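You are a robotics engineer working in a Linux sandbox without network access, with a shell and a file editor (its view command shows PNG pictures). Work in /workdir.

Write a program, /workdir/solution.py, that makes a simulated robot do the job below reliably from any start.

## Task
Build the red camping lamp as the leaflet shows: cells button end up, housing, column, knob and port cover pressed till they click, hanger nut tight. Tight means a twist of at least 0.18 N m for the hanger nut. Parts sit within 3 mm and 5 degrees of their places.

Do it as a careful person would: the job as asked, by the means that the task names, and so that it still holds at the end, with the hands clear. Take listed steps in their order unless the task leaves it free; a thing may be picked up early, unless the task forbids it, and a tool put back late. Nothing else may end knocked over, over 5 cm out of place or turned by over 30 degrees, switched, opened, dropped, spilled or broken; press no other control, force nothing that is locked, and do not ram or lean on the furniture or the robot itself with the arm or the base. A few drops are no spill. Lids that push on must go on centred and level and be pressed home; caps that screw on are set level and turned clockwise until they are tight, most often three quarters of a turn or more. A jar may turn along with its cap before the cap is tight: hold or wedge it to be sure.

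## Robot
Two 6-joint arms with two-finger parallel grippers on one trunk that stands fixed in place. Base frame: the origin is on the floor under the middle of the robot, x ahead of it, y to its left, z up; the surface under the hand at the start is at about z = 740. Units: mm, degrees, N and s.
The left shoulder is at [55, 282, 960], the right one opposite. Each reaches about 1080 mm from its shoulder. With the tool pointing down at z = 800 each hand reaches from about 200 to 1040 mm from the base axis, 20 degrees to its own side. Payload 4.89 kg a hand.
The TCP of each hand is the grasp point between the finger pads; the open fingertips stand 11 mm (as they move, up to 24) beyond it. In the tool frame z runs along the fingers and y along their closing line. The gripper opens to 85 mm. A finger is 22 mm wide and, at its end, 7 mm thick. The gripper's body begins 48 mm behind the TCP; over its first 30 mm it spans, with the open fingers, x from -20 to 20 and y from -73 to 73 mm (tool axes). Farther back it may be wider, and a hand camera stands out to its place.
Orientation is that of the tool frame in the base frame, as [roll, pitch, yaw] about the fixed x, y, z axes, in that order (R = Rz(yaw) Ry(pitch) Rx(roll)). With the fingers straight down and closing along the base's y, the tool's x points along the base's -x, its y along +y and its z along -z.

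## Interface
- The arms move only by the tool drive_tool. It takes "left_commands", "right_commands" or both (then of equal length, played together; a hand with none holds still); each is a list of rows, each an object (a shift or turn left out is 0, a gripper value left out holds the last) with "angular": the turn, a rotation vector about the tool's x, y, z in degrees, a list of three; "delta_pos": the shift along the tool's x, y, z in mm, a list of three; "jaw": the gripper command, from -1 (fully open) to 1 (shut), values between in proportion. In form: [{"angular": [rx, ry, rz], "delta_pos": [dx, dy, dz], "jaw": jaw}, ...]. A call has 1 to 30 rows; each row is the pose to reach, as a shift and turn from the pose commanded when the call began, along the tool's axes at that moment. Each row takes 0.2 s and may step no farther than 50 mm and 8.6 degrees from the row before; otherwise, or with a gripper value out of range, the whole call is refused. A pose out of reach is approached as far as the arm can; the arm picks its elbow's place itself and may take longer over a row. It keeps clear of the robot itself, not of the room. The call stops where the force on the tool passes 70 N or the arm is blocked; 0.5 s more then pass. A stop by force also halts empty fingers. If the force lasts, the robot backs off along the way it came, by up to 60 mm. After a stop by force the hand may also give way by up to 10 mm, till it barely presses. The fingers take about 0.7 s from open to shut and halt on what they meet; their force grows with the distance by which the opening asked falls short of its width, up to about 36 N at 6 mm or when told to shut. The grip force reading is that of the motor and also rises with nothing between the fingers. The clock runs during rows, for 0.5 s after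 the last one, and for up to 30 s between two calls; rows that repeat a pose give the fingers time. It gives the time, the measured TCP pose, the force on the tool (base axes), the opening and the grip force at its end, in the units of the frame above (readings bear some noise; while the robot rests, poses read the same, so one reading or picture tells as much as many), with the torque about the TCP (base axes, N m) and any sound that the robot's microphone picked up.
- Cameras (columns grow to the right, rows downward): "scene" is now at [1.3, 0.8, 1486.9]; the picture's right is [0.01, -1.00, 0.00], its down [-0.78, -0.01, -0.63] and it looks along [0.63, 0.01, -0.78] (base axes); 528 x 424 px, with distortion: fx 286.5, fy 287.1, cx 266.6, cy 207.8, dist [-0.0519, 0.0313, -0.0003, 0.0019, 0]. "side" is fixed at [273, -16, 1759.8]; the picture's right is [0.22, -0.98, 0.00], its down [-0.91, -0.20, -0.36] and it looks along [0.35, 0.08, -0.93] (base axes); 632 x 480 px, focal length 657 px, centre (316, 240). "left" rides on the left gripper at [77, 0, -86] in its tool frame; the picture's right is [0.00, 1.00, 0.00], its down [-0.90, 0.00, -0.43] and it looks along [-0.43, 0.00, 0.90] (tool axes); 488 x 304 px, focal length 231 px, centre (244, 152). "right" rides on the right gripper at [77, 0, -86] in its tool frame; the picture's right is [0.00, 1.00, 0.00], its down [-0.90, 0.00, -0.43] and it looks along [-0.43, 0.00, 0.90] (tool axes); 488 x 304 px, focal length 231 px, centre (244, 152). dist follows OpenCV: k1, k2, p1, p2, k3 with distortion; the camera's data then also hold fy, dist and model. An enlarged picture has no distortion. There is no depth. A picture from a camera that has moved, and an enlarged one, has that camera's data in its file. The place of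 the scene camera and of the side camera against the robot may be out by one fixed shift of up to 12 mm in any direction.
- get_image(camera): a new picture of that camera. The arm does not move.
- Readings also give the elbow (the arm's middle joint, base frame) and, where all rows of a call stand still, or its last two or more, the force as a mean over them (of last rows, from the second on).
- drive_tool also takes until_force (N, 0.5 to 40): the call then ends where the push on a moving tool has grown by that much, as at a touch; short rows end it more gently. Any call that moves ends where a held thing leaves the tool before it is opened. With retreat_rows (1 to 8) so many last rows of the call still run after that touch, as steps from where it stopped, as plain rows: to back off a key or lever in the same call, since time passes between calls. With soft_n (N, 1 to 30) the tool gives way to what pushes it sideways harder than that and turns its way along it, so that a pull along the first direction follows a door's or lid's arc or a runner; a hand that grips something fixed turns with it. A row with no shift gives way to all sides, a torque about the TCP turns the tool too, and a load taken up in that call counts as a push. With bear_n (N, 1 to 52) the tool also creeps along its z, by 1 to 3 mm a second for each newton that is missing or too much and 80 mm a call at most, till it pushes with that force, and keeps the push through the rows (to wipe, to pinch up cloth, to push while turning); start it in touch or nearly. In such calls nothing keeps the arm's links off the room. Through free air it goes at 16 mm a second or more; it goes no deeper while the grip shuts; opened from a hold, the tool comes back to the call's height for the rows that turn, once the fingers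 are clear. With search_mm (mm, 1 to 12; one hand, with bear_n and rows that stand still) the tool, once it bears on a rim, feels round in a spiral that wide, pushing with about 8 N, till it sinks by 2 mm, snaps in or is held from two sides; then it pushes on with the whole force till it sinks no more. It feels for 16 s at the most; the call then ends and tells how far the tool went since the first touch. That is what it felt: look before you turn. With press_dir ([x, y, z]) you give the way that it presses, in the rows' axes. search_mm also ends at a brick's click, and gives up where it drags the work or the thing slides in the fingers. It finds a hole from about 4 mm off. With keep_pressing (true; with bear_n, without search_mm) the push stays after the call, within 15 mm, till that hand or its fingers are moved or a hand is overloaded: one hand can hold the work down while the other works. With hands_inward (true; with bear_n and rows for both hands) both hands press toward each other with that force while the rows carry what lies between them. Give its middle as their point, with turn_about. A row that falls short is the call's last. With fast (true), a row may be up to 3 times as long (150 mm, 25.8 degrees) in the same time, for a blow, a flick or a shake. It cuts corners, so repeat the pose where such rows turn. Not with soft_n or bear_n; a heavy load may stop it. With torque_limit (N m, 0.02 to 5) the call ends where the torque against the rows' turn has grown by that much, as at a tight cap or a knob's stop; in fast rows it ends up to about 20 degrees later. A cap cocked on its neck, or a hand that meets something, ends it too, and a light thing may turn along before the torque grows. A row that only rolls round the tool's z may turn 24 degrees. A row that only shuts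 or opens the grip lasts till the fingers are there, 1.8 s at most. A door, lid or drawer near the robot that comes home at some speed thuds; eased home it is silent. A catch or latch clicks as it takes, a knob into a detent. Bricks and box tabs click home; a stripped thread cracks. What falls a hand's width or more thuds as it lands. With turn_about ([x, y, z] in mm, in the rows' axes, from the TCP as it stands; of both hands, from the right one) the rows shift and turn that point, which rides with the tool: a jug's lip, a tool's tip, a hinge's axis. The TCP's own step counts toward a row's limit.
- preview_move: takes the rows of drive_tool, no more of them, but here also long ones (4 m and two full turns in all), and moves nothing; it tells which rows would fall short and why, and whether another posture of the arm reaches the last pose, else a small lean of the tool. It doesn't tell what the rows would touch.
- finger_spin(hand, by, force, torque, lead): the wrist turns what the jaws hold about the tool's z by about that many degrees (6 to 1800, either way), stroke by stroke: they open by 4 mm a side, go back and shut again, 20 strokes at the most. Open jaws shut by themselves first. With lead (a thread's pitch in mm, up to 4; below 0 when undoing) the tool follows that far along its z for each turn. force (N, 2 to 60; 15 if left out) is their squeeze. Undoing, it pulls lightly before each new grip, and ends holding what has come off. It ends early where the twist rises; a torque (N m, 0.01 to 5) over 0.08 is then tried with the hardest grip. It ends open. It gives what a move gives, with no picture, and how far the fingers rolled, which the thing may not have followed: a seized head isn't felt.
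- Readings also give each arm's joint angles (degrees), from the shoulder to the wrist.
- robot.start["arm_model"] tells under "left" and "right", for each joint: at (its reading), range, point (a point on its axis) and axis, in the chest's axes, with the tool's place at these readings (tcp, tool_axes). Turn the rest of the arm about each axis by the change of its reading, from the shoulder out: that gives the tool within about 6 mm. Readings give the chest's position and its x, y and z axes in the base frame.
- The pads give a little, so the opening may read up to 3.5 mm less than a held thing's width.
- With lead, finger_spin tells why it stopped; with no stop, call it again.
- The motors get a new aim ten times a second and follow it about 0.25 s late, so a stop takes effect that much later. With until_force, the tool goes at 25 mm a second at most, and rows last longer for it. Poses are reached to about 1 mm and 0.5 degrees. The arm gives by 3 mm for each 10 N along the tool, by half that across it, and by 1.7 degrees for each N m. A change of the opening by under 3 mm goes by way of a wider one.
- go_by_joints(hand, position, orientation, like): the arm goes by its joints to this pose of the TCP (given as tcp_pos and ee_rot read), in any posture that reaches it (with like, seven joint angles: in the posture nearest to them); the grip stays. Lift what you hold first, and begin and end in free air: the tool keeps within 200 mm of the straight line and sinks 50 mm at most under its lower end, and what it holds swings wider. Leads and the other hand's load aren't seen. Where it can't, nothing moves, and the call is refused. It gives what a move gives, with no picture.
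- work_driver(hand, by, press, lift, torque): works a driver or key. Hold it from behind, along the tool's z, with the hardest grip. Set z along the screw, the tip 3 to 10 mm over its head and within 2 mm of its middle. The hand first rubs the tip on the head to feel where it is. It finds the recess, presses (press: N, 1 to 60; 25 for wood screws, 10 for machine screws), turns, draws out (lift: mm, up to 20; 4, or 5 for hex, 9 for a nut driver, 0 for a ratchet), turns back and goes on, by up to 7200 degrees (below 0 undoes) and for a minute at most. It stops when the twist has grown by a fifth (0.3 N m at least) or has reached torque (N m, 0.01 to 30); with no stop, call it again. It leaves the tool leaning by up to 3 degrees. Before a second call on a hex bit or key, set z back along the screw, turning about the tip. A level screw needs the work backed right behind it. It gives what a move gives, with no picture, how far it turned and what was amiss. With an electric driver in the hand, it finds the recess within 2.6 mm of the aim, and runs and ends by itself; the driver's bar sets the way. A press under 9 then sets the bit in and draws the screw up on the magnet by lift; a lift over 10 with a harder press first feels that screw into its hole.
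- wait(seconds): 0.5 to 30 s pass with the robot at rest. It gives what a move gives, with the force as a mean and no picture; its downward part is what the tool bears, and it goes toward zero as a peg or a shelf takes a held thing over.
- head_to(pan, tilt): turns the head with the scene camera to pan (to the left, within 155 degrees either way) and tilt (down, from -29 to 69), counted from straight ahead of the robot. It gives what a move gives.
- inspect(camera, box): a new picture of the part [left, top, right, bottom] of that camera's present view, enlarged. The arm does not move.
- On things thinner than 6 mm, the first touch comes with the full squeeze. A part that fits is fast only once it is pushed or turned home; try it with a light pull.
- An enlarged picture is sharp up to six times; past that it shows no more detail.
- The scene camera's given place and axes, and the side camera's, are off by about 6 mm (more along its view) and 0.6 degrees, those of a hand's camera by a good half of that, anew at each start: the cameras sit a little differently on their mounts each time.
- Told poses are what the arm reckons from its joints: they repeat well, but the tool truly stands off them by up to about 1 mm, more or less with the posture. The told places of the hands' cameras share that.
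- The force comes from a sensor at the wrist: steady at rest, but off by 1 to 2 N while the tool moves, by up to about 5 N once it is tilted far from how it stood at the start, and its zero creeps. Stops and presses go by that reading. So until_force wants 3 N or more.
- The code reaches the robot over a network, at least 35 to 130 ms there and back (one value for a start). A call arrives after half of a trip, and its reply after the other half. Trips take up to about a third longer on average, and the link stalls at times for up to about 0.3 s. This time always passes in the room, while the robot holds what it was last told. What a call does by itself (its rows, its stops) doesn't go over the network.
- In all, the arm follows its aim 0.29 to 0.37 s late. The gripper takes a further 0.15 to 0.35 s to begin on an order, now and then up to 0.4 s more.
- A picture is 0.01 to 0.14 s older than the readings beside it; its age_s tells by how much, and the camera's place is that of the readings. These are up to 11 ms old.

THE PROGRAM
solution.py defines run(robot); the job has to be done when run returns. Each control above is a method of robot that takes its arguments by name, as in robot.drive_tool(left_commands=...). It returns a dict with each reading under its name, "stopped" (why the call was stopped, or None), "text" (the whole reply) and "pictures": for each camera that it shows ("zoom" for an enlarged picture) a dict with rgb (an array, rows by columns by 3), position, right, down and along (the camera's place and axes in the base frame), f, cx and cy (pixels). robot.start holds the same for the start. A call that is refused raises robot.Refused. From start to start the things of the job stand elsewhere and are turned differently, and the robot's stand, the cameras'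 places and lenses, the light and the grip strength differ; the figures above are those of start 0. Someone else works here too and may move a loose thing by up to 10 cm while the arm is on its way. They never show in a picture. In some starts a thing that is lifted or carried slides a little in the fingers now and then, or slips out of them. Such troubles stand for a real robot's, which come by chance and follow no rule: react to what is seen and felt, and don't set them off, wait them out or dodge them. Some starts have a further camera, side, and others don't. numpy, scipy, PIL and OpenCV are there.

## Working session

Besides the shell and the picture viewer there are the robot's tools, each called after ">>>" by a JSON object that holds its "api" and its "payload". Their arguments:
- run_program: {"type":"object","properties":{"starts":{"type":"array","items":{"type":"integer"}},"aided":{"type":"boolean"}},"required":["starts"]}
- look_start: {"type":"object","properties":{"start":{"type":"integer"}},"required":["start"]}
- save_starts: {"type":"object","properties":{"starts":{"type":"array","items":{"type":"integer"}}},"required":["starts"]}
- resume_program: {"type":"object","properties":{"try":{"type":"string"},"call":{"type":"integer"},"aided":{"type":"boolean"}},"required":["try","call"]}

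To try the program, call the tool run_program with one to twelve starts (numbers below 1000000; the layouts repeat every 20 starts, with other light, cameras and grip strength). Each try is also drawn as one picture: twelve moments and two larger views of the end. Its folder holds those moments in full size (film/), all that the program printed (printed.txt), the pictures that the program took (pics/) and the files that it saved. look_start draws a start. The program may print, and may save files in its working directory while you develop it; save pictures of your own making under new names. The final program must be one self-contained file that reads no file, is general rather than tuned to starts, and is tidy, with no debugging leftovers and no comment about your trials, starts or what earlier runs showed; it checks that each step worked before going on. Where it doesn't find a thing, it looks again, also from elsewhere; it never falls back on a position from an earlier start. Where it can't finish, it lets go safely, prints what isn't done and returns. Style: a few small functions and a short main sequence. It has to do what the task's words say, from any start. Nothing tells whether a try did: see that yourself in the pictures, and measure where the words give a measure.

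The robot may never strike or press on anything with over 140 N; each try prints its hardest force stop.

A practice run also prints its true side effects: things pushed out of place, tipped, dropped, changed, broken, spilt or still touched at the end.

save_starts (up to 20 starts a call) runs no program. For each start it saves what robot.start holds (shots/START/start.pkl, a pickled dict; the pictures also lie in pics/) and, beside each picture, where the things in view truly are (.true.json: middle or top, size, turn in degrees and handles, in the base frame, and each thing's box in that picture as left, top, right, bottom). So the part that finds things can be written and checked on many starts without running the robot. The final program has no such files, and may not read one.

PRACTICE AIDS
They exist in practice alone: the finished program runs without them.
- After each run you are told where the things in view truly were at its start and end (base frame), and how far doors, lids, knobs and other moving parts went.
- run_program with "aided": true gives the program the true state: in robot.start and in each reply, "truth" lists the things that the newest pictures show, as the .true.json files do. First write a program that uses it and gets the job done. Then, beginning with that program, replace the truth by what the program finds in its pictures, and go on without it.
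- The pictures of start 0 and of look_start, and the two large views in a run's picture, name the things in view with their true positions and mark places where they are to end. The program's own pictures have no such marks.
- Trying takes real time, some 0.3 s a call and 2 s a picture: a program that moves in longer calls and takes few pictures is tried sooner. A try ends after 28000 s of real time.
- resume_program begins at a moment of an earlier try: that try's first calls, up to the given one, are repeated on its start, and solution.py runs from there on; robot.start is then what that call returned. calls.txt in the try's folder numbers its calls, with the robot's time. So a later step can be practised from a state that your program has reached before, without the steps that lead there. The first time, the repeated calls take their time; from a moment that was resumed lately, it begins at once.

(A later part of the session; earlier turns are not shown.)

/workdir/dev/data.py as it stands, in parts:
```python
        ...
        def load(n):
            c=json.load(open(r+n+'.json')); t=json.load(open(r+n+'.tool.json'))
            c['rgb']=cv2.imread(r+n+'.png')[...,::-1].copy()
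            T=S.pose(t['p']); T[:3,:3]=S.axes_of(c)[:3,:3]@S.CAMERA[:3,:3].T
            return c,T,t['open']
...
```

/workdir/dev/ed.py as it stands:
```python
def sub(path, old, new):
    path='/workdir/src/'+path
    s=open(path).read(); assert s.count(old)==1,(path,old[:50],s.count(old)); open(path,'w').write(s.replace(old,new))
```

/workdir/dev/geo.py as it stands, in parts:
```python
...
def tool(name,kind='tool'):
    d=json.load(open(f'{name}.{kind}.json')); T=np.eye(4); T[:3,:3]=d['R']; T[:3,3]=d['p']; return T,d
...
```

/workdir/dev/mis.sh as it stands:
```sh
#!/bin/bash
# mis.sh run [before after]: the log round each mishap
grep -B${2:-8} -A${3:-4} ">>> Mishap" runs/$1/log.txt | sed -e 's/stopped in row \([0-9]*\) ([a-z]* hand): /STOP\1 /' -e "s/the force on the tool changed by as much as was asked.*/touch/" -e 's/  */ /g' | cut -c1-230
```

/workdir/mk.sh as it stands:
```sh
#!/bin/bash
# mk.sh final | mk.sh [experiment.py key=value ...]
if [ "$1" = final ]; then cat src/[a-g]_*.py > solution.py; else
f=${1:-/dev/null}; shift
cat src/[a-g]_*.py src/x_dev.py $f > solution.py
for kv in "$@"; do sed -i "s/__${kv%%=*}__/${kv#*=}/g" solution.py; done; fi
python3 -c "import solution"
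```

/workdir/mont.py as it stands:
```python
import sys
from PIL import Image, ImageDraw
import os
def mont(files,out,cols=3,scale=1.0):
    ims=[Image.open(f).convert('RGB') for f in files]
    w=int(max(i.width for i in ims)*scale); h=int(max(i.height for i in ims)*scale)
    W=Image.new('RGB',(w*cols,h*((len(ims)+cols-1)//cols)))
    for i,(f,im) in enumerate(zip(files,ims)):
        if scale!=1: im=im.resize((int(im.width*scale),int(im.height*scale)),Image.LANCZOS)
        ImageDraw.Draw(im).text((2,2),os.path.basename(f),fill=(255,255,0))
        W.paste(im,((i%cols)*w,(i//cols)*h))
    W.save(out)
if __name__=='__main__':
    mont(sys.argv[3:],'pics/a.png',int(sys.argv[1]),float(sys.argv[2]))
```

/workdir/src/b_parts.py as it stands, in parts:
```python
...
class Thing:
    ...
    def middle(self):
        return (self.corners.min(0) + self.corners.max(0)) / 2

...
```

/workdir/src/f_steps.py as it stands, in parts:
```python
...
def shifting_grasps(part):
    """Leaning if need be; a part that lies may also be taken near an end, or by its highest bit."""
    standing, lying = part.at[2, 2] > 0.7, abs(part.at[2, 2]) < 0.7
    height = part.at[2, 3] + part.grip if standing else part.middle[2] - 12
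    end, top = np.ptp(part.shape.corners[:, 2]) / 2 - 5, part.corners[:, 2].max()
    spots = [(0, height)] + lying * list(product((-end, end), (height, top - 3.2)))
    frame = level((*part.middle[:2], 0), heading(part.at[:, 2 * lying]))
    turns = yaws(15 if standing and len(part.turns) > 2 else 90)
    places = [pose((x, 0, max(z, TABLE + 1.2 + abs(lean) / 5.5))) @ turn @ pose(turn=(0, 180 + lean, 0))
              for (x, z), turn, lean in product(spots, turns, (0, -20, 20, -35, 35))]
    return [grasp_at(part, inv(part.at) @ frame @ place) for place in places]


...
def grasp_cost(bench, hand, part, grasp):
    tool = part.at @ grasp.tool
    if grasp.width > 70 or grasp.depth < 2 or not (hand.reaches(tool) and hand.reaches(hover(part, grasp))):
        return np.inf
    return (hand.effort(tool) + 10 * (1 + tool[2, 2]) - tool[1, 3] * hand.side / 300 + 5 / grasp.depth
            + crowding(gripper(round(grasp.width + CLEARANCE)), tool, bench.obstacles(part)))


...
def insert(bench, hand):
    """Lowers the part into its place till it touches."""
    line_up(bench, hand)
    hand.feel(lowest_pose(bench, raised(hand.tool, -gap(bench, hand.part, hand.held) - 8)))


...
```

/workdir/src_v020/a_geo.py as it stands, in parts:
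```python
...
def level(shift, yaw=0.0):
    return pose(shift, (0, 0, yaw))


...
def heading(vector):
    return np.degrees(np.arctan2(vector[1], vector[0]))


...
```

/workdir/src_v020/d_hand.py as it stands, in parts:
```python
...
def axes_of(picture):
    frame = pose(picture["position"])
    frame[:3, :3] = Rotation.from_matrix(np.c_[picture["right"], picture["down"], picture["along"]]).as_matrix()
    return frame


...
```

View /workdir/pics/a.png

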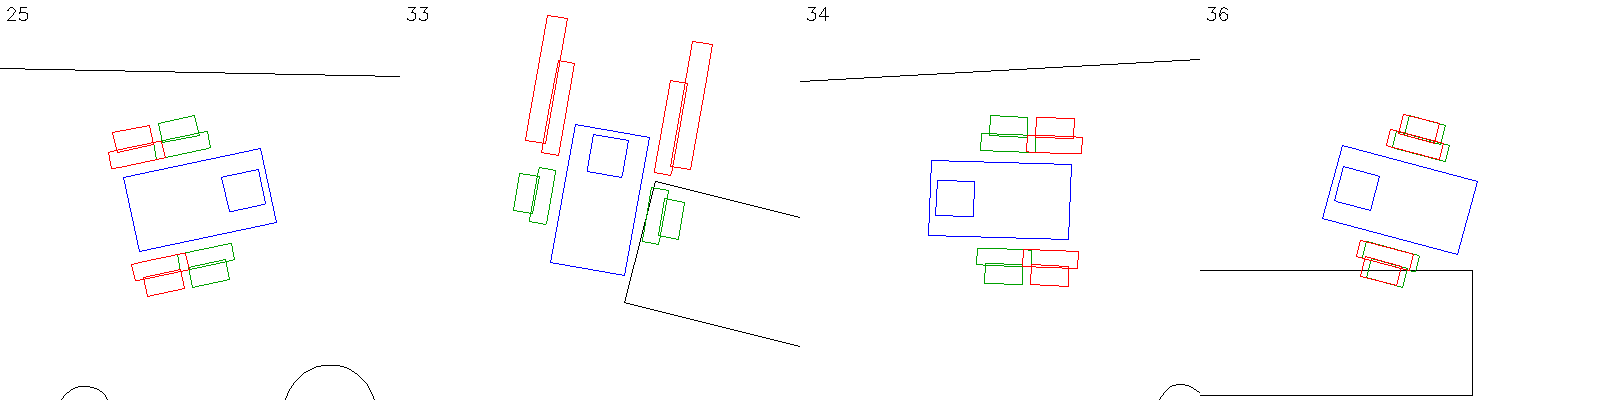

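```bash
cd /workdir && python3 - <<'E'
import sys; sys.path.insert(0,'dev')
from ed import sub
sub('f_steps.py','''    spots = [(0, height)] + lying * list(product((-end, end), (height, top - 3.2)))
    frame = level((*part.middle[:2], 0), heading(part.at[:, 2 * lying]))
''','''    spots = [(0, height), *product((-end, end) if lying else (), (height, top - 3.2))]
    frame = level((*part.middle[:2], 0), heading(part.at[:, 2 if lying else 0]))
''')
E
cat > dev/allfake.sh <<'E'
(python3 dev/t_fake.py 20 21 22 23 24 25 26 27 28 29 > /tmp/f1.txt 2>&1 &  python3 dev/t_fake.py 30 31 32 33 34 35 36 37 38 39 > /tmp/f2.txt 2>&1; wait); cat /tmp/f1.txt /tmp/f2.txt | grep -v -E "built|^$|^calls" | sed 's/ at \[.*//; s/^ *[0-9.]* *plan//' | cut -c1-110 | tr '\n' '|' | sed 's/|==/\n/g; s/  */ /g'
E
./mk.sh; python3 dev/t_board.py 25 33 34 36 | grep -v pass; bash dev/allfake.sh
```

```text
== 25
shif right 4.6 w 30 d 5.5 lean 35 tips at [ 0.  -1.3 51.3] crowd 1.3
shif left 4.8 w 30 d 5.5 lean 35 tips at [ 0.  -1.3 51.3] crowd 1.3
== 33
shif left 4.5 w 30 d 2.8 lean 35 tips at [ 0.  -1.3 51.3] crowd 1.8
shif left 4.6 w 30 d 4.2 lean 20 tips at [ 0.   1.4 51. ] crowd 3.7
== 34
shif left 5.0 w 30 d 5.1 lean 20 tips at [-0.   1.4 51. ] crowd 3.2
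shif left 5.2 w 14 d 3.2 lean 0 tips at [-0.  -1.9 51.3] crowd 3.3
== 36
shif left 3.1 w 14 d 3.2 lean 0 tips at [-0.  -1.9 51.3] crowd 1.4
shif left 3.4 w 14 d 3.2 lean 0 tips at [-0.  -1.9 51.3] crowd 1.4
== 20| nut right set_down w 28.1 d 7.9 lean 20 cost 1.4
 21
 22| port cover right set_down w 18.0 d 7.6 lean 20 cost 1.4
 23
 24
 25| board right set_down w 30.0 d 5.5 lean 35 cost 4.6
 26
 27
 28| board left set_down w 30.0 d 2.8 lean 35 cost 3.3
 29
 30
 31
 32
 33| board left set_down w 30.0 d 2.8 lean 35 cost 4.6| port cover left hand_over w 11.8 d 7.0 lean 0 cost 1.0
 34| board left hand_over w 30.0 d 4.1 lean 0 cost 5.5| port cover right hand_over w 4.4 d 6.5 lean 0 cost 1.1
 35
 36| board left set_down w 14.0 d 3.2 lean 0 cost 3.1| port cover left set_down w 12.0 d 8.6 lean 20 cost 1.6| ring right set_down w 36.0 d 8.3 lean 20 cost 1.1
 37
 38| second cell left set_down w 18.3 d 16.3 lean 0 cost 0.1| housing left set_down w 57.9 d 23.0 lean 0 cost -1.0
 39|
```

```bash
cd /workdir && python3 - <<'E'
import sys; sys.path.insert(0,'dev')
from ed import sub
sub('f_steps.py','10 * (1 + tool[2, 2]) - tool[1, 3] * hand.side / 300 + 5 / grasp.depth','20 * (1 + tool[2, 2]) - tool[1, 3] * hand.side / 300 + 30 / grasp.depth ** 2')
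E
./mk.sh; sed -i 's/r\[:2\]/r[:3]/' dev/t_board.py; python3 dev/t_board.py 25 28 33 34 36 | awk '!($1=="pass" && seen++%3)'
```

```text
== 25
pass left 11.5 w 30 d 4.1 lean 0 tips at [ 0.   2.3 25.3] crowd 9.0
shif right 6.2 w 30 d 5.1 lean 20 tips at [ 0.   1.4 51. ] crowd 3.2
shif left 6.3 w 30 d 5.1 lean 20 tips at [ 0.   1.4 51. ] crowd 3.2
shif right 6.5 w 30 d 5.5 lean 35 tips at [ 0.  -1.3 51.3] crowd 1.3
== 28
pass left inf w 30 d 4.1 lean 0 tips at [-0.   2.3 25.3] crowd inf
shif left 5.1 w 30 d 4.2 lean 20 tips at [ 0.   1.4 51. ] crowd 2.9
shif left 6.3 w 30 d 4.2 lean 20 tips at [ 0.   1.4 51. ] crowd 2.9
shif left 7.1 w 30 d 2.8 lean 35 tips at [ 0.  -1.3 51.3] crowd 0.2
== 33
pass left inf w 30 d 4.1 lean 0 tips at [ 0.   2.3 25.3] crowd inf
shif left 5.7 w 30 d 4.2 lean 20 tips at [ 0.   1.4 51. ] crowd 3.7
shif left 7.9 w 14 d 3.2 lean 0 tips at [ 0.  -1.9 51.3] crowd 5.8
shif left 8.4 w 30 d 2.8 lean 35 tips at [ 0.  -1.3 51.3] crowd 1.8
== 34
pass left 6.1 w 30 d 4.1 lean 0 tips at [ 0.   2.3 25.3] crowd 3.9
shif left 5.8 w 30 d 5.1 lean 20 tips at [-0.   1.4 51. ] crowd 3.2
shif left 6.0 w 30 d 5.1 lean 20 tips at [-0.   1.4 51. ] crowd 3.2
shif left 6.5 w 30 d 4.1 lean 0 tips at [ 0.   2.6 27.7] crowd 4.3
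== 36
pass left inf w 30 d 4.1 lean 0 tips at [-0.   2.3 25.3] crowd inf
shif left 4.4 w 14 d 3.2 lean 0 tips at [-0.  -1.9 51.3] crowd 1.4
shif left 4.7 w 14 d 3.2 lean 0 tips at [-0.  -1.9 51.3] crowd 1.4
shif left inf w 30 d 4.1 lean 0 tips at [ 0.   2.6 27.7] crowd inf
```

View /workdir/pics/a.png

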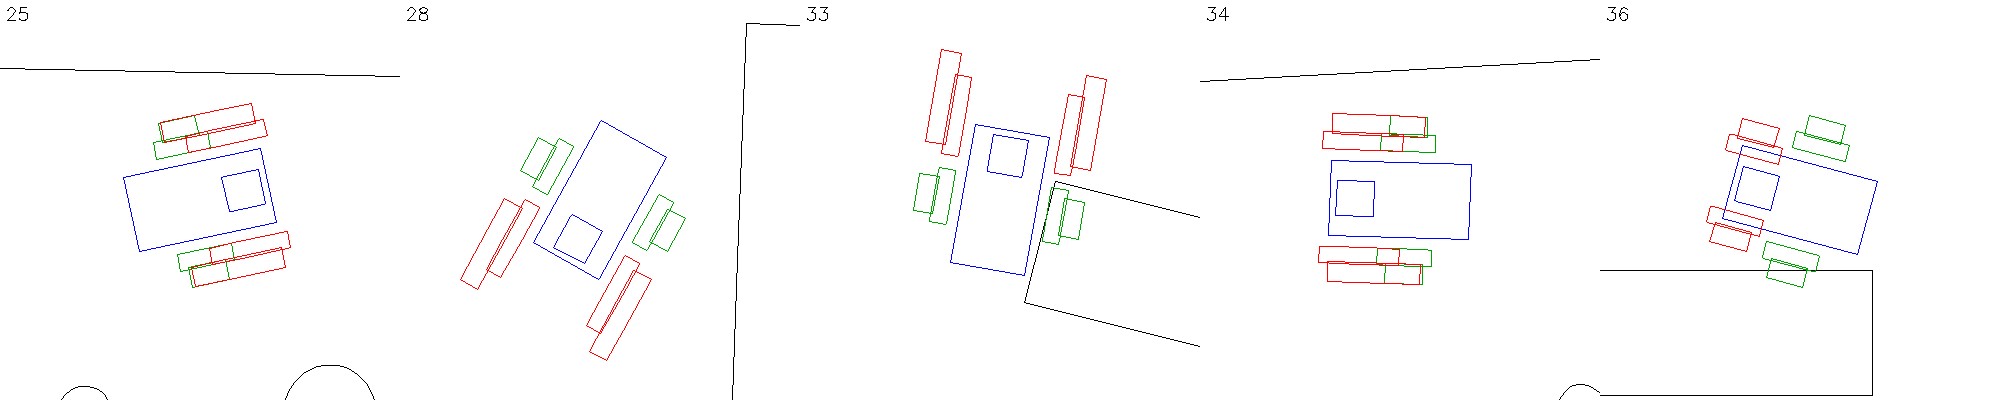

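>>> {"api": "run_program", "payload": {"starts": [45,48,73,56,42,43]}}

```text
start 45: the program ran to its end; ended at 629 s after 351 calls; force stops 0; side effects: none; picture: runs/021_start45/film.png
truly, at the start (base frame, mm): lamp base middle [562.0, -237.0, 758.0], turned 154.0 degrees; green cell middle [579.0, 359.0, 773.0], turned -82.0 degrees; green cell middle [673.0, 148.0, 773.0], turned -44.0 degrees; circuit board middle [762.0, -5.0, 744.0], turned 12.0 degrees; cooling ring middle [678.0, -57.0, 746.0], turned 124.0 degrees; reflector cone middle [473.0, 46.0, 749.0], turned 169.0 degrees; white diffuser middle [645.0, -455.0, 777.0], turned 177.0 degrees; red hood middle [566.0, -123.0, 746.0], turned -100.0 degrees; red housing middle [480.0, 386.0, 772.0], turned -146.0 degrees; yellow knob middle [677.0, 41.0, 748.0], turned -114.0 degrees; port cover middle [674.0, -135.0, 748.0], turned 131.0 degrees; light column middle [597.0, 7.0, 799.0], turned -57.0 degrees; hanger nut middle [579.0, -405.0, 759.0], turned 112.0 degrees; column stand middle [597.0, 7.0, 748.0], turned -57.0 degrees; cell stand middle [605.0, 245.0, 751.0], turned -90.0 degrees; leaflet middle [909.0, -28.0, 873.0], turned -91.0 degrees
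truly, at the end (base frame, mm): lamp base middle [561.0, -237.0, 758.0], turned 154.0 degrees; green cell middle [563.0, -246.0, 779.0], turned -123.0 degrees; green cell middle [586.0, -256.0, 779.0], turned -70.0 degrees; circuit board middle [584.0, -232.0, 778.0], turned -26.0 degrees; cooling ring middle [577.0, -244.0, 832.0], turned 101.0 degrees; reflector cone middle [578.0, -245.0, 848.0], turned 155.0 degrees; white diffuser middle [645.0, -455.0, 777.0], turned 177.0 degrees; red hood middle [566.0, -123.0, 746.0], turned -100.0 degrees; red housing middle [577.0, -245.0, 799.0], turned -172.0 degrees; yellow knob middle [534.0, -201.0, 774.0], turned -171.0 degrees; port cover middle [517.0, -237.0, 768.0], turned 154.0 degrees; light column middle [577.0, -245.0, 870.0], turned -83.0 degrees; hanger nut middle [579.0, -405.0, 759.0], turned 112.0 degrees; cell stand middle [605.0, 245.0, 751.0], turned -90.0 degrees
Mishap: stopped in row 7 (right hand): the arm was blocked (forearm on something outside); the commanded pose is now the measured one.
Mishap: stopped in row 9 (right hand): the arm was blocked; the commanded pose is now the measured one.
Mishap: stopped in row 9 (right hand): the arm was blocked; the commanded pose is now the measured one.
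Mishap: stopped in row 9 (right hand): the arm was blocked (forearm on something outside); the commanded pose is now the measured one.
Mishap: stopped in row 9 (right hand): the arm was blocked (forearm on something outside); the commanded pose is now the measured one.
Not mounted: diffuser, hood, nut

start 48: the program ran to its end; ended at 814 s after 450 calls; force stops 0; side effects: none; picture: runs/021_start48/film.png
truly, at the start (base frame, mm): lamp base middle [538.0, 4.0, 758.0], turned -172.0 degrees; green cell middle [554.0, 269.0, 773.0], turned -92.0 degrees; green cell middle [633.0, 76.0, 773.0], turned -53.0 degrees; circuit board middle [911.0, 269.0, 744.0], turned -119.0 degrees; cooling ring middle [668.0, -7.0, 746.0], turned -25.0 degrees; reflector cone middle [691.0, -311.0, 749.0], turned -112.0 degrees; white diffuser middle [713.0, -103.0, 777.0], turned 140.0 degrees; red hood middle [639.0, -210.0, 746.0], turned 153.0 degrees; red housing middle [630.0, 471.0, 772.0], turned 129.0 degrees; yellow knob middle [684.0, 82.0, 748.0], turned -98.0 degrees; port cover middle [561.0, 100.0, 748.0], turned 57.0 degrees; light column middle [605.0, -120.0, 799.0], turned -90.0 degrees; hanger nut middle [628.0, -335.0, 759.0], turned 93.0 degrees; cell stand middle [605.0, 245.0, 751.0], turned -90.0 degrees; column stand middle [605.0, -120.0, 748.0], turned -90.0 degrees; leaflet middle [878.0, 4.0, 873.0], turned -92.0 degrees
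truly, at the end (base frame, mm): lamp base middle [539.0, 3.0, 758.0], turned -169.0 degrees; green cell middle [546.0, -3.0, 779.0], turned -81.0 degrees; green cell middle [570.0, 1.0, 779.0], turned -58.0 degrees; circuit board middle [554.0, 20.0, 778.0], turned 11.0 degrees; cooling ring middle [557.0, 6.0, 832.0], turned 2.0 degrees; reflector cone middle [556.0, 6.0, 848.0], turned -73.0 degrees; white diffuser middle [557.0, 6.0, 863.0], turned 151.0 degrees; red hood middle [556.0, 6.0, 907.0], turned 163.0 degrees; red housing middle [556.0, 6.0, 799.0], turned 125.0 degrees; yellow knob middle [496.0, 15.0, 774.0], turned -118.0 degrees; port cover middle [503.0, -24.0, 768.0], turned 11.0 degrees; light column middle [556.0, 6.0, 870.0], turned -80.0 degrees; hanger nut middle [556.0, 6.0, 932.0], turned -82.0 degrees; cell stand middle [605.0, 245.0, 751.0], turned -90.0 degrees
Mishap: the knob doesn't show in its seat.
Mishap: the knob doesn't show in its seat.
The lamp is built.

start 73: the program ran to its end; ended at 654 s after 382 calls; force stops 0; side effects: none; picture: runs/021_start73/film.png
truly, at the start (base frame, mm): lamp base middle [509.0, 18.0, 758.0], turned -177.0 degrees; green cell middle [618.0, 394.0, 773.0], turned 15.0 degrees; green cell middle [612.0, 35.0, 773.0], turned -130.0 degrees; circuit board middle [605.0, 307.0, 744.0], turned 80.0 degrees; cooling ring middle [702.0, -225.0, 746.0], turned -1.0 degrees; reflector cone middle [537.0, -184.0, 749.0], turned 53.0 degrees; white diffuser middle [691.0, -157.0, 777.0], turned 169.0 degrees; red hood middle [497.0, -101.0, 746.0], turned 177.0 degrees; red housing middle [666.0, 507.0, 772.0], turned 114.0 degrees; yellow knob middle [676.0, 185.0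, 748.0], turned 138.0 degrees; port cover middle [620.0, 162.0, 746.0], turned 85.0 degrees; light column middle [610.0, -99.0, 799.0], turned -76.0 degrees; hanger nut middle [411.0, -333.0, 759.0], turned -98.0 degrees; cell stand middle [565.0, 193.0, 751.0], turned -104.0 degrees; column stand middle [610.0, -99.0, 748.0], turned -76.0 degrees; leaflet middle [880.0, 8.0, 873.0], turned -91.0 degrees
truly, at the end (base frame, mm): lamp base middle [512.0, 19.0, 758.0], turned -176.0 degrees; green cell middle [542.0, 13.0, 779.0], turned -11.0 degrees; green cell middle [518.0, 12.0, 779.0], turned -111.0 degrees; circuit board middle [529.0, 34.0, 778.0], turned 4.0 degrees; cooling ring middle [530.0, 20.0, 832.0], turned 94.0 degrees; reflector cone middle [530.0, 20.0, 848.0], turned 146.0 degrees; white diffuser middle [530.0, 20.0, 863.0], turned -171.0 degrees; red hood middle [531.0, 20.0, 907.0], turned 170.0 degrees; red housing middle [530.0, 20.0, 799.0], turned 103.0 degrees; yellow knob middle [470.0, 36.0, 774.0], turned 113.0 degrees; port cover middle [473.0, -4.0, 768.0], turned -176.0 degrees; light column middle [530.0, 20.0, 870.0], turned -72.0 degrees; hanger nut middle [530.0, 20.0, 932.0], turned 106.0 degrees; cell stand middle [565.0, 193.0, 751.0], turned -104.0 degrees
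The lamp is built.

start 56: the program ran to its end; ended at 749 s after 400 calls; force stops 0; side effects: none; picture: runs/021_start56/film.png
truly, at the start (base frame, mm): lamp base middle [737.0, 26.0, 758.0], turned -96.0 degrees; green cell middle [867.0, 260.0, 773.0], turned 115.0 degrees; green cell middle [855.0, 83.0, 773.0], turned 142.0 degrees; circuit board middle [858.0, 174.0, 744.0], turned 165.0 degrees; cooling ring middle [926.0, -41.0, 746.0], turned 75.0 degrees; reflector cone middle [881.0, -174.0, 749.0], turned -66.0 degrees; white diffuser middle [686.0, -441.0, 777.0], turned -23.0 degrees; red hood middle [889.0, -374.0, 746.0], turned 152.0 degrees; red housing middle [889.0, 469.0, 772.0], turned 134.0 degrees; yellow knob middle [635.0, -40.0, 748.0], turned 66.0 degrees; port cover middle [893.0, 30.0, 748.0], turned 102.0 degrees; light column middle [854.0, -41.0, 799.0], turned -67.0 degrees; hanger nut middle [756.0, -313.0, 759.0], turned -43.0 degrees; cell stand middle [805.0, 245.0, 751.0], turned -90.0 degrees
truly, at the end (base frame, mm): lamp base middle [735.0, 29.0, 758.0], turned -97.0 degrees; green cell middle [743.0, 34.0, 779.0], turned 18.0 degrees; green cell middle [746.0, 58.0, 779.0], turned 134.0 degrees; circuit board middle [723.0, 48.0, 778.0], turned 83.0 degrees; cooling ring middle [738.0, 47.0, 832.0], turned 107.0 degrees; reflector cone middle [738.0, 46.0, 848.0], turned -54.0 degrees; white diffuser middle [737.0, 46.0, 863.0], turned 14.0 degrees; red hood middle [737.0, 46.0, 907.0], turned -170.0 degrees; red housing middle [738.0, 46.0, 799.0], turned 112.0 degrees; yellow knob middle [710.0, -9.0, 774.0], turned 89.0 degrees; port cover middle [750.0, -14.0, 768.0], turned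 82.0 degrees; light column middle [738.0, 46.0, 870.0], turned -59.0 degrees; hanger nut middle [738.0, 46.0, 932.0], turned 140.0 degrees
The lamp is built.

start 42: the program ran to its end; ended at 664 s after 371 calls; force stops 0; side effects: none; picture: runs/021_start42/film.png
truly, at the start (base frame, mm): lamp base middle [637.0, -56.0, 758.0], turned 1.0 degrees; green cell middle [477.0, 344.0, 773.0], turned 152.0 degrees; green cell middle [468.0, 88.0, 773.0], turned -165.0 degrees; circuit board middle [654.0, 346.0, 744.0], turned -89.0 degrees; cooling ring middle [677.0, -399.0, 746.0], turned 84.0 degrees; reflector cone middle [731.0, -478.0, 749.0], turned 26.0 degrees; white diffuser middle [702.0, -240.0, 777.0], turned -164.0 degrees; red hood middle [523.0, -151.0, 746.0], turned 72.0 degrees; red housing middle [876.0, 236.0, 772.0], turned -148.0 degrees; yellow knob middle [511.0, 10.0, 748.0], turned -81.0 degrees; port cover middle [644.0, -168.0, 748.0], turned 2.0 degrees; light column middle [620.0, -226.0, 799.0], turned -92.0 degrees; hanger nut middle [718.0, -327.0, 759.0], turned 44.0 degrees; cell stand middle [605.0, 145.0, 751.0], turned -90.0 degrees; column stand middle [620.0, -226.0, 748.0], turned -92.0 degrees; leaflet middle [901.0, -59.0, 873.0], turned -92.0 degrees
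truly, at the end (base frame, mm): lamp base middle [638.0, -55.0, 758.0], turned 2.0 degrees; green cell middle [633.0, -49.0, 779.0], turned 154.0 degrees; green cell middle [608.0, -49.0, 779.0], turned -164.0 degrees; circuit board middle [621.0, -71.0, 778.0], turned -178.0 degrees; cooling ring middle [621.0, -56.0, 832.0], turned 111.0 degrees; reflector cone middle [621.0, -56.0, 848.0], turned 61.0 degrees; white diffuser middle [620.0, -56.0, 863.0], turned -148.0 degrees; red hood middle [621.0, -56.0, 907.0], turned 74.0 degrees; red housing middle [620.0, -56.0, 799.0], turned -146.0 degrees; yellow knob middle [679.0, -74.0, 774.0], turned -109.0 degrees; port cover middle [678.0, -34.0, 768.0], turned 2.0 degrees; light column middle [620.0, -56.0, 870.0], turned -75.0 degrees; hanger nut middle [620.0, -56.0, 932.0], turned -125.0 degrees; column stand middle [620.0, -226.0, 748.0], turned -92.0 degrees; cell stand middle [605.0, 145.0, 751.0], turned -90.0 degrees
The lamp is built.

start 43: the program ran to its end; ended at 785 s after 420 calls; force stops 0; side effects: none; picture: runs/021_start43/film.png
truly, at the start (base frame, mm): lamp base middle [530.0, -25.0, 758.0], turned -175.0 degrees; green cell middle [706.0, -44.0, 773.0], turned 62.0 degrees; green cell middle [698.0, 5.0, 773.0], turned 163.0 degrees; circuit board middle [770.0, -24.0, 744.0], turned -108.0 degrees; cooling ring middle [770.0, -256.0, 746.0], turned 38.0 degrees; reflector cone middle [691.0, -504.0, 749.0], turned 172.0 degrees; white diffuser middle [667.0, -248.0, 777.0], turned -7.0 degrees; red hood middle [693.0, -406.0, 746.0], turned 34.0 degrees; red housing middle [538.0, 298.0, 772.0], turned -57.0 degrees; yellow knob middle [792.0, 54.0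, 748.0], turned 60.0 degrees; port cover middle [776.0, -168.0, 748.0], turned -91.0 degrees; light column middle [594.0, -134.0, 799.0], turned -107.0 degrees; hanger nut middle [575.0, -298.0, 759.0], turned 160.0 degrees; cell stand middle [655.0, 145.0, 751.0], turned -90.0 degrees; column stand middle [594.0, -134.0, 748.0], turned -107.0 degrees; leaflet middle [951.0, -60.0, 873.0], turned -96.0 degrees
truly, at the end (base frame, mm): lamp base middle [531.0, -22.0, 758.0], turned -177.0 degrees; green cell middle [537.0, -29.0, 779.0], turned -150.0 degrees; green cell middle [562.0, -28.0, 779.0], turned 166.0 degrees; circuit board middle [549.0, -7.0, 778.0], turned 3.0 degrees; cooling ring middle [550.0, -21.0, 832.0], turned 62.0 degrees; reflector cone middle [550.0, -22.0, 848.0], turned -85.0 degrees; white diffuser middle [550.0, -21.0, 863.0], turned 12.0 degrees; red hood middle [550.0, -21.0, 907.0], turned 67.0 degrees; red housing middle [549.0, -21.0, 799.0], turned -54.0 degrees; yellow knob middle [490.0, -4.0, 774.0], turned 33.0 degrees; port cover middle [492.0, -44.0, 768.0], turned 3.0 degrees; light column middle [549.0, -21.0, 870.0], turned -105.0 degrees; hanger nut middle [549.0, -21.0, 932.0], turned -42.0 degrees; column stand middle [594.0, -134.0, 748.0], turned -107.0 degrees
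Mishap: the second cell slipped out.
The lamp is built.
```

```bash
cd /workdir; cp -r src src_v021; grep -n -m2 -B4 -A4 "Mishap" runs/021_start45/log.txt | cut -c1-200 | sed 's/  */ /g'; grep "blocked" runs/021_start45/log.txt | grep -v ">>>" | cut -c1-130| sed 's/  */ /g'; echo; dev/mis.sh 021_start48 7 0; ls runs/021_start45/film
```

```text
168- 413.4 fit mount change [ 0.4 -0.43 1.34] [-0.1 -0. 0.2] share 0.98 451
169- 413.4 plan diffuser right None w 51.9 d 22.0 lean 0 cost -1.3 at [ 647. -455. 777.]
170- 418.7 l move {} [ 401.4 450.6 1001.1] err [1.4 0.6 1.1] roll 28 F [ 0.4 0.1 -0.4] Mz 0.01 w 50.4 
171- 421.1 r move {} [ 571.9 -451.7 979.2] err [-74.6 3.3 110.1] roll -7 F [-0.4 -0.1 -0.2] Mz -0.01 w 60.7 the right forearm leant on something, up to 56 N | stops so far: 1 | stopped in row
172: 421.1 >>> Mishap: stopped in row 7 (right hand): the arm was blocked (forearm on something outside); the commanded pose is now the measured one.
173- 423.3 r move {} [ 401.5 -451.2 999.6] err [ 1.5 -1.2 -0.4] roll -28 F [ 0.3 0.2 -0.5] Mz 0.0 w 60.7 the right forearm leant on something, up to 21 N | stops so far: 1
174- 425.9 l move {} [ 469.7 399.3 1040.6] err [-0.3 -0.7 0.6] roll 16 F [ 0.6 0.2 -0.4] Mz 0.0 w 85.2 stops so far: 1
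175- 428.2 l move {} [ 620. 399.9 1040.5] err [-0. -0.1 0.5] roll 12 F [ 0. -0.1 -0.6] Mz -0.02 w 85.2 stops so far: 1
176- 430.5 l move {} [ 760.4 400. 1039.4] err [ 0.4 0. -0.6] roll 9 F [ 0. 0.1 -0.4] Mz -0.01 w 85.2 stops so far: 1
--
188- 465.5 r move {} [ 561.1 -238.5 1032.6] err [-0.3 -0.4 0.8] roll 5 F [-0.5 0.1 -0.5] Mz -0.01 w 84.7 stops so far: 1
189- 465.5 recognise base [ 561.35 -237.17 740.15] [ 0. 0. 153.8] off [-0.1 1. 0.1] 0.8 501
190- 465.5 plan diffuser right None w 51.9 d 22.0 lean 0 cost -1.4 at [ 647. -455. 777.]
191- 472.9 r move {} [ 645.2 -432.2 953.7] err [-1.4 22.4 84.6] roll 4 F [-0.2 -0.2 0.1] Mz -0.01 w 60.7 the right forearm leant on something, up to 60 N | stops so far: 2 | stopped in row 9 (
192: 472.9 >>> Mishap: stopped in row 9 (right hand): the arm was blocked; the commanded pose is now the measured one.
193- 475.4 r move {} [ 400.4 -449.4 999.5] err [ 0.4 0.6 -0.5] roll -28 F [ 0.2 0.2 -0.4] Mz 0.0 w 60.7 stops so far: 2
194- 477.4 l move {} [ 470.3 399.4 1040.4] err [ 0.3 -0.6 0.4] roll 16 F [ 0.4 0. -0.9] Mz -0.02 w 85.2 stops so far: 2
195- 479.8 l move {} [ 620.2 400.1 1039.3] err [ 0.2 0.1 -0.7] roll 12 F [ 0.2 -0.1 -0.1] Mz 0.0 w 85.2 stops so far: 2
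196- 482.3 l move {} [ 759.6 400.5 1040.2] err [-0.4 0.5 0.2] roll 9 F [ 0.1 0. -0.5] Mz 0.01 w 85.2 stops so far: 2
 421.1 r move {} [ 571.9 -451.7 979.2] err [-74.6 3.3 110.1] roll -7 F [-0.4 -0.1 -0.2] Mz -0.01 w 60.7 the right forearm
 472.9 r move {} [ 645.2 -432.2 953.7] err [-1.4 22.4 84.6] roll 4 F [-0.2 -0.2 0.1] Mz -0.01 w 60.7 the right forearm lea
 524.8 r move {} [ 641.6 -432.3 956.5] err [-4.5 22.6 87.4] roll -1 F [-0.4 -0.2 -0.8] Mz -0.01 w 60.7 the right forearm le
 575.8 r move {} [ 642.6 -431.6 957.8] err [-3.9 23.2 88.7] roll 8 F [ 0.3 0. -0.3] Mz 0.0 w 60.7 the right forearm leant
 626.3 r move {} [ 642.4 -431.4 956.4] err [-4. 23.7 87.3] roll 8 F [-0.6 -0.7 -0.3] Mz 0.01 w 60.7 the right forearm lean

 252.6 lined up knob gap 13.1 err [-0.56 0.34] hold [ 1.05 -0.03 31.23] [ -68.5 -165.6 0.5] lamp [537.39 3.98 740.5 ] [ -0. 0. -172.2]
 254.3 l move {'until_force': 4} [495.3 18.4 798.4] err [ 0.3 -0. 8.7] roll 7 F [-0.2 -1. 1. ] Mz 0.0 w 20.8 heard: snap | STOP6 touch
 256.4 l press {'bear_n': 10} [495.3 18.3 798.4] roll 7 F [-2.4 0.9 10.2] Mz 0.0 w 20.8 
 256.4 pressed knob gap 0.7
 258.1 l set_opening {} [495.3 18.4 798.4] roll 7 F [-0.8 -0.4 0.1] Mz 0.01 w 29.4 
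 259.7 l move {} [495.3 18.3 849.6] err [-0. -0.1 -4. ] roll 7 F [-0.1 -0.5 -0.6] Mz 0.0 w 29.4 
 259.7 fit mount change [-0.05 -2.26 -1.96] [-3. 2.6 -0.1] share 0.37 -71
 259.7 >>> Mishap: the knob doesn't show in its seat.
--
 321.4 l press {'bear_n': 10} [494.4 16.2 798.5] roll 7 F [-2.5 1.8 10.1] Mz 0.0 w 20.8 
 323.4 l press {'bear_n': 20} [494.4 16.2 798.4] roll 7 F [-5.3 3.7 22.2] Mz 0.01 w 20.8 
 325.3 l press {'bear_n': 30} [494.4 16.2 798.4] roll 7 F [-6.7 5. 29.6] Mz 0.01 w 20.8 
 325.3 pressed knob gap 0.4
 327.1 l set_opening {} [494.4 16.2 798.4] roll 7 F [-0.6 0. 0.2] Mz 0.01 w 29.4 
 328.8 l move {} [494.2 16.5 850.9] err [ -0.2 0.3 -12. ] roll 7 F [-0.4 -0.2 -0.3] Mz 0.01 w 29.4 
 328.8 fit mount change [-1.14 -1.56 -0.05] [-3.5 6.2 0. ] share 0.52 16
 328.8 >>> Mishap: the knob doesn't show in its seat.
00_0s.png
01_23s.png
02_63s.png
03_99s.png
04_124s.png
05_155s.png
06_194s.png
07_242s.png
08_298s.png
09_419s.png
10_518s.png
11_629s.png
```

View /workdir/runs/021_start45/film.png

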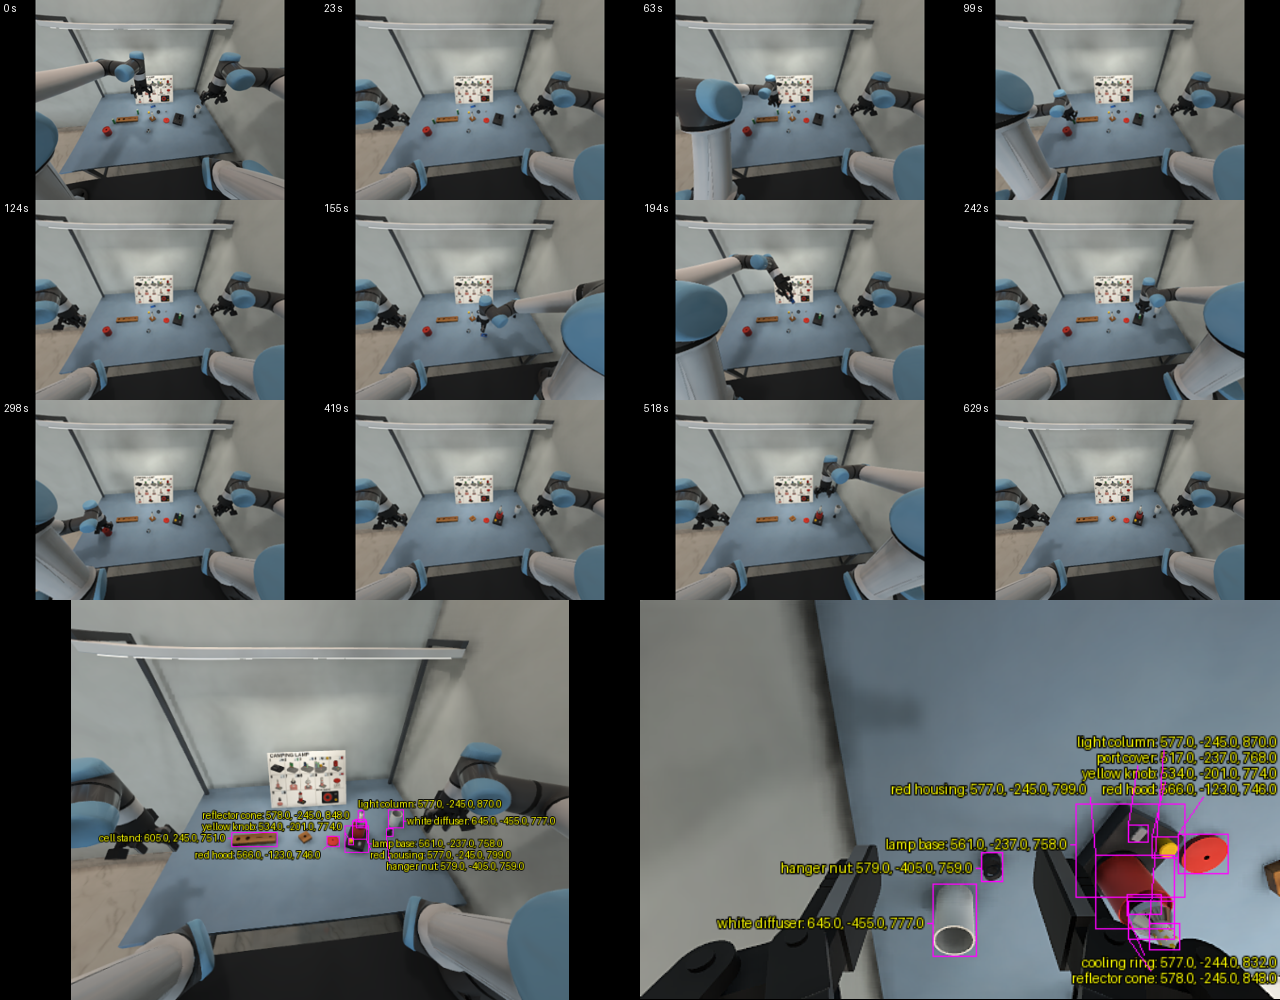

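```bash
cd /workdir && ls shots | tr '\n' ' '; ls shots/5/pics; python3 mont.py 5 0.72 $(for i in $(seq 0 19); do ls shots/$i/pics/*scene.png; done); grep -l "leant" runs/*/log.txt runs/*/printed.txt
```

```text
0 1 10 11 12 13 14 15 16 17 18 19 2 3 4 5 6 7 8 9 000_left.json
000_left.png
000_left.true.json
000_right.json
000_right.png
000_right.true.json
000_scene.json
000_scene.png
000_scene.true.json
000_side.json
000_side.png
000_side.true.json
runs/021_start45/log.txt
```

View /workdir/pics/a.png

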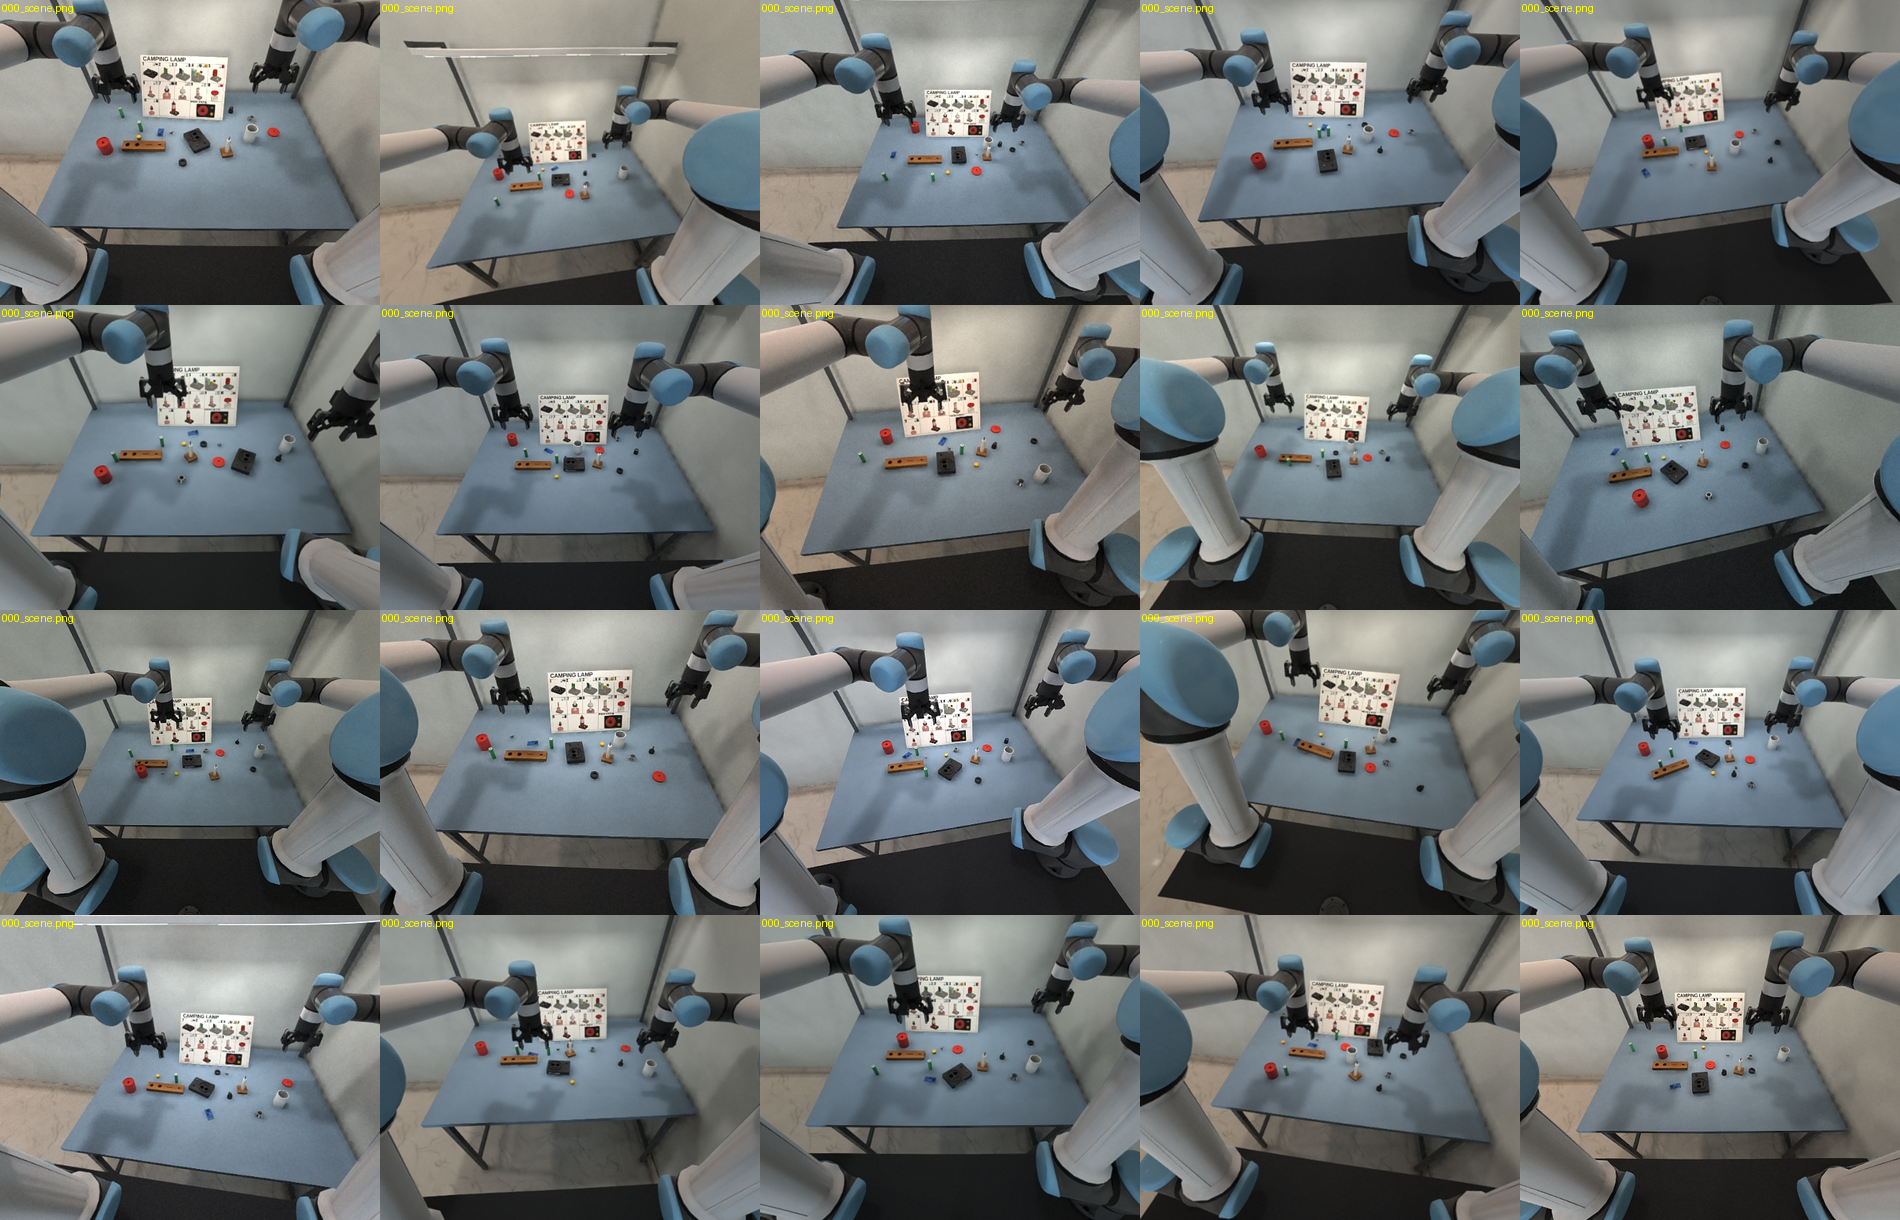

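```bash
cd /workdir && cat shots/5/pics/000_scene.json | tr -d '\n ' | cut -c1-420; echo; cat > dev/t_edge.py <<'E'
import json,cv2,numpy as np
ims=[]
X,Y=np.meshgrid(np.arange(1300,100,-5.),np.arange(850,-850,-5.),indexing='ij')
for s in range(20):
    c=json.load(open(f'shots/{s}/pics/000_scene.json')); im=cv2.imread(f'shots/{s}/pics/000_scene.png')
    P=np.dstack([X,Y,X*0+740])-c['position']; L=P@np.array([c['right'],c['down'],c['along']]).T
    K=np.array([[c['f'],0,c['cx']],[0,c.get('fy',c['f']),c['cy']],[0,0,1]])
    u=cv2.projectPoints(L.reshape(-1,3),np.zeros(3),np.zeros(3),K,np.array(c.get('dist',[0]*5),float))[0].reshape(*X.shape,2).astype(np.float32)
    t=cv2.remap(im,u,None,cv2.INTER_LINEAR); t=(255*(t/255)**.8).astype(np.uint8)
    for y in (-600,600): t[::6,int((850-y)/5)]=(0,0,255)
    cv2.putText(t,str(s),(3,15),0,.55,(0,255,255)); ims.append(t)
cv2.imwrite('pics/a.png',np.vstack([np.hstack(ims[i:i+5]) for i in range(0,20,5)]))
E
python3 dev/t_edge.py
```

```text
{"position":[1.6,-0.0,1487.3],"right":[-0.0006,-1.0,0.0],"down":[-0.7743,0.0005,-0.6328],"along":[0.6328,-0.0004,-0.7743],"f":278.9,"cx":266.6,"cy":207.8,"fy":279.6,"dist":[-0.0519,0.0313,-0.0003,0.0019,0],"model":"radial","age_s":0.033}
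```

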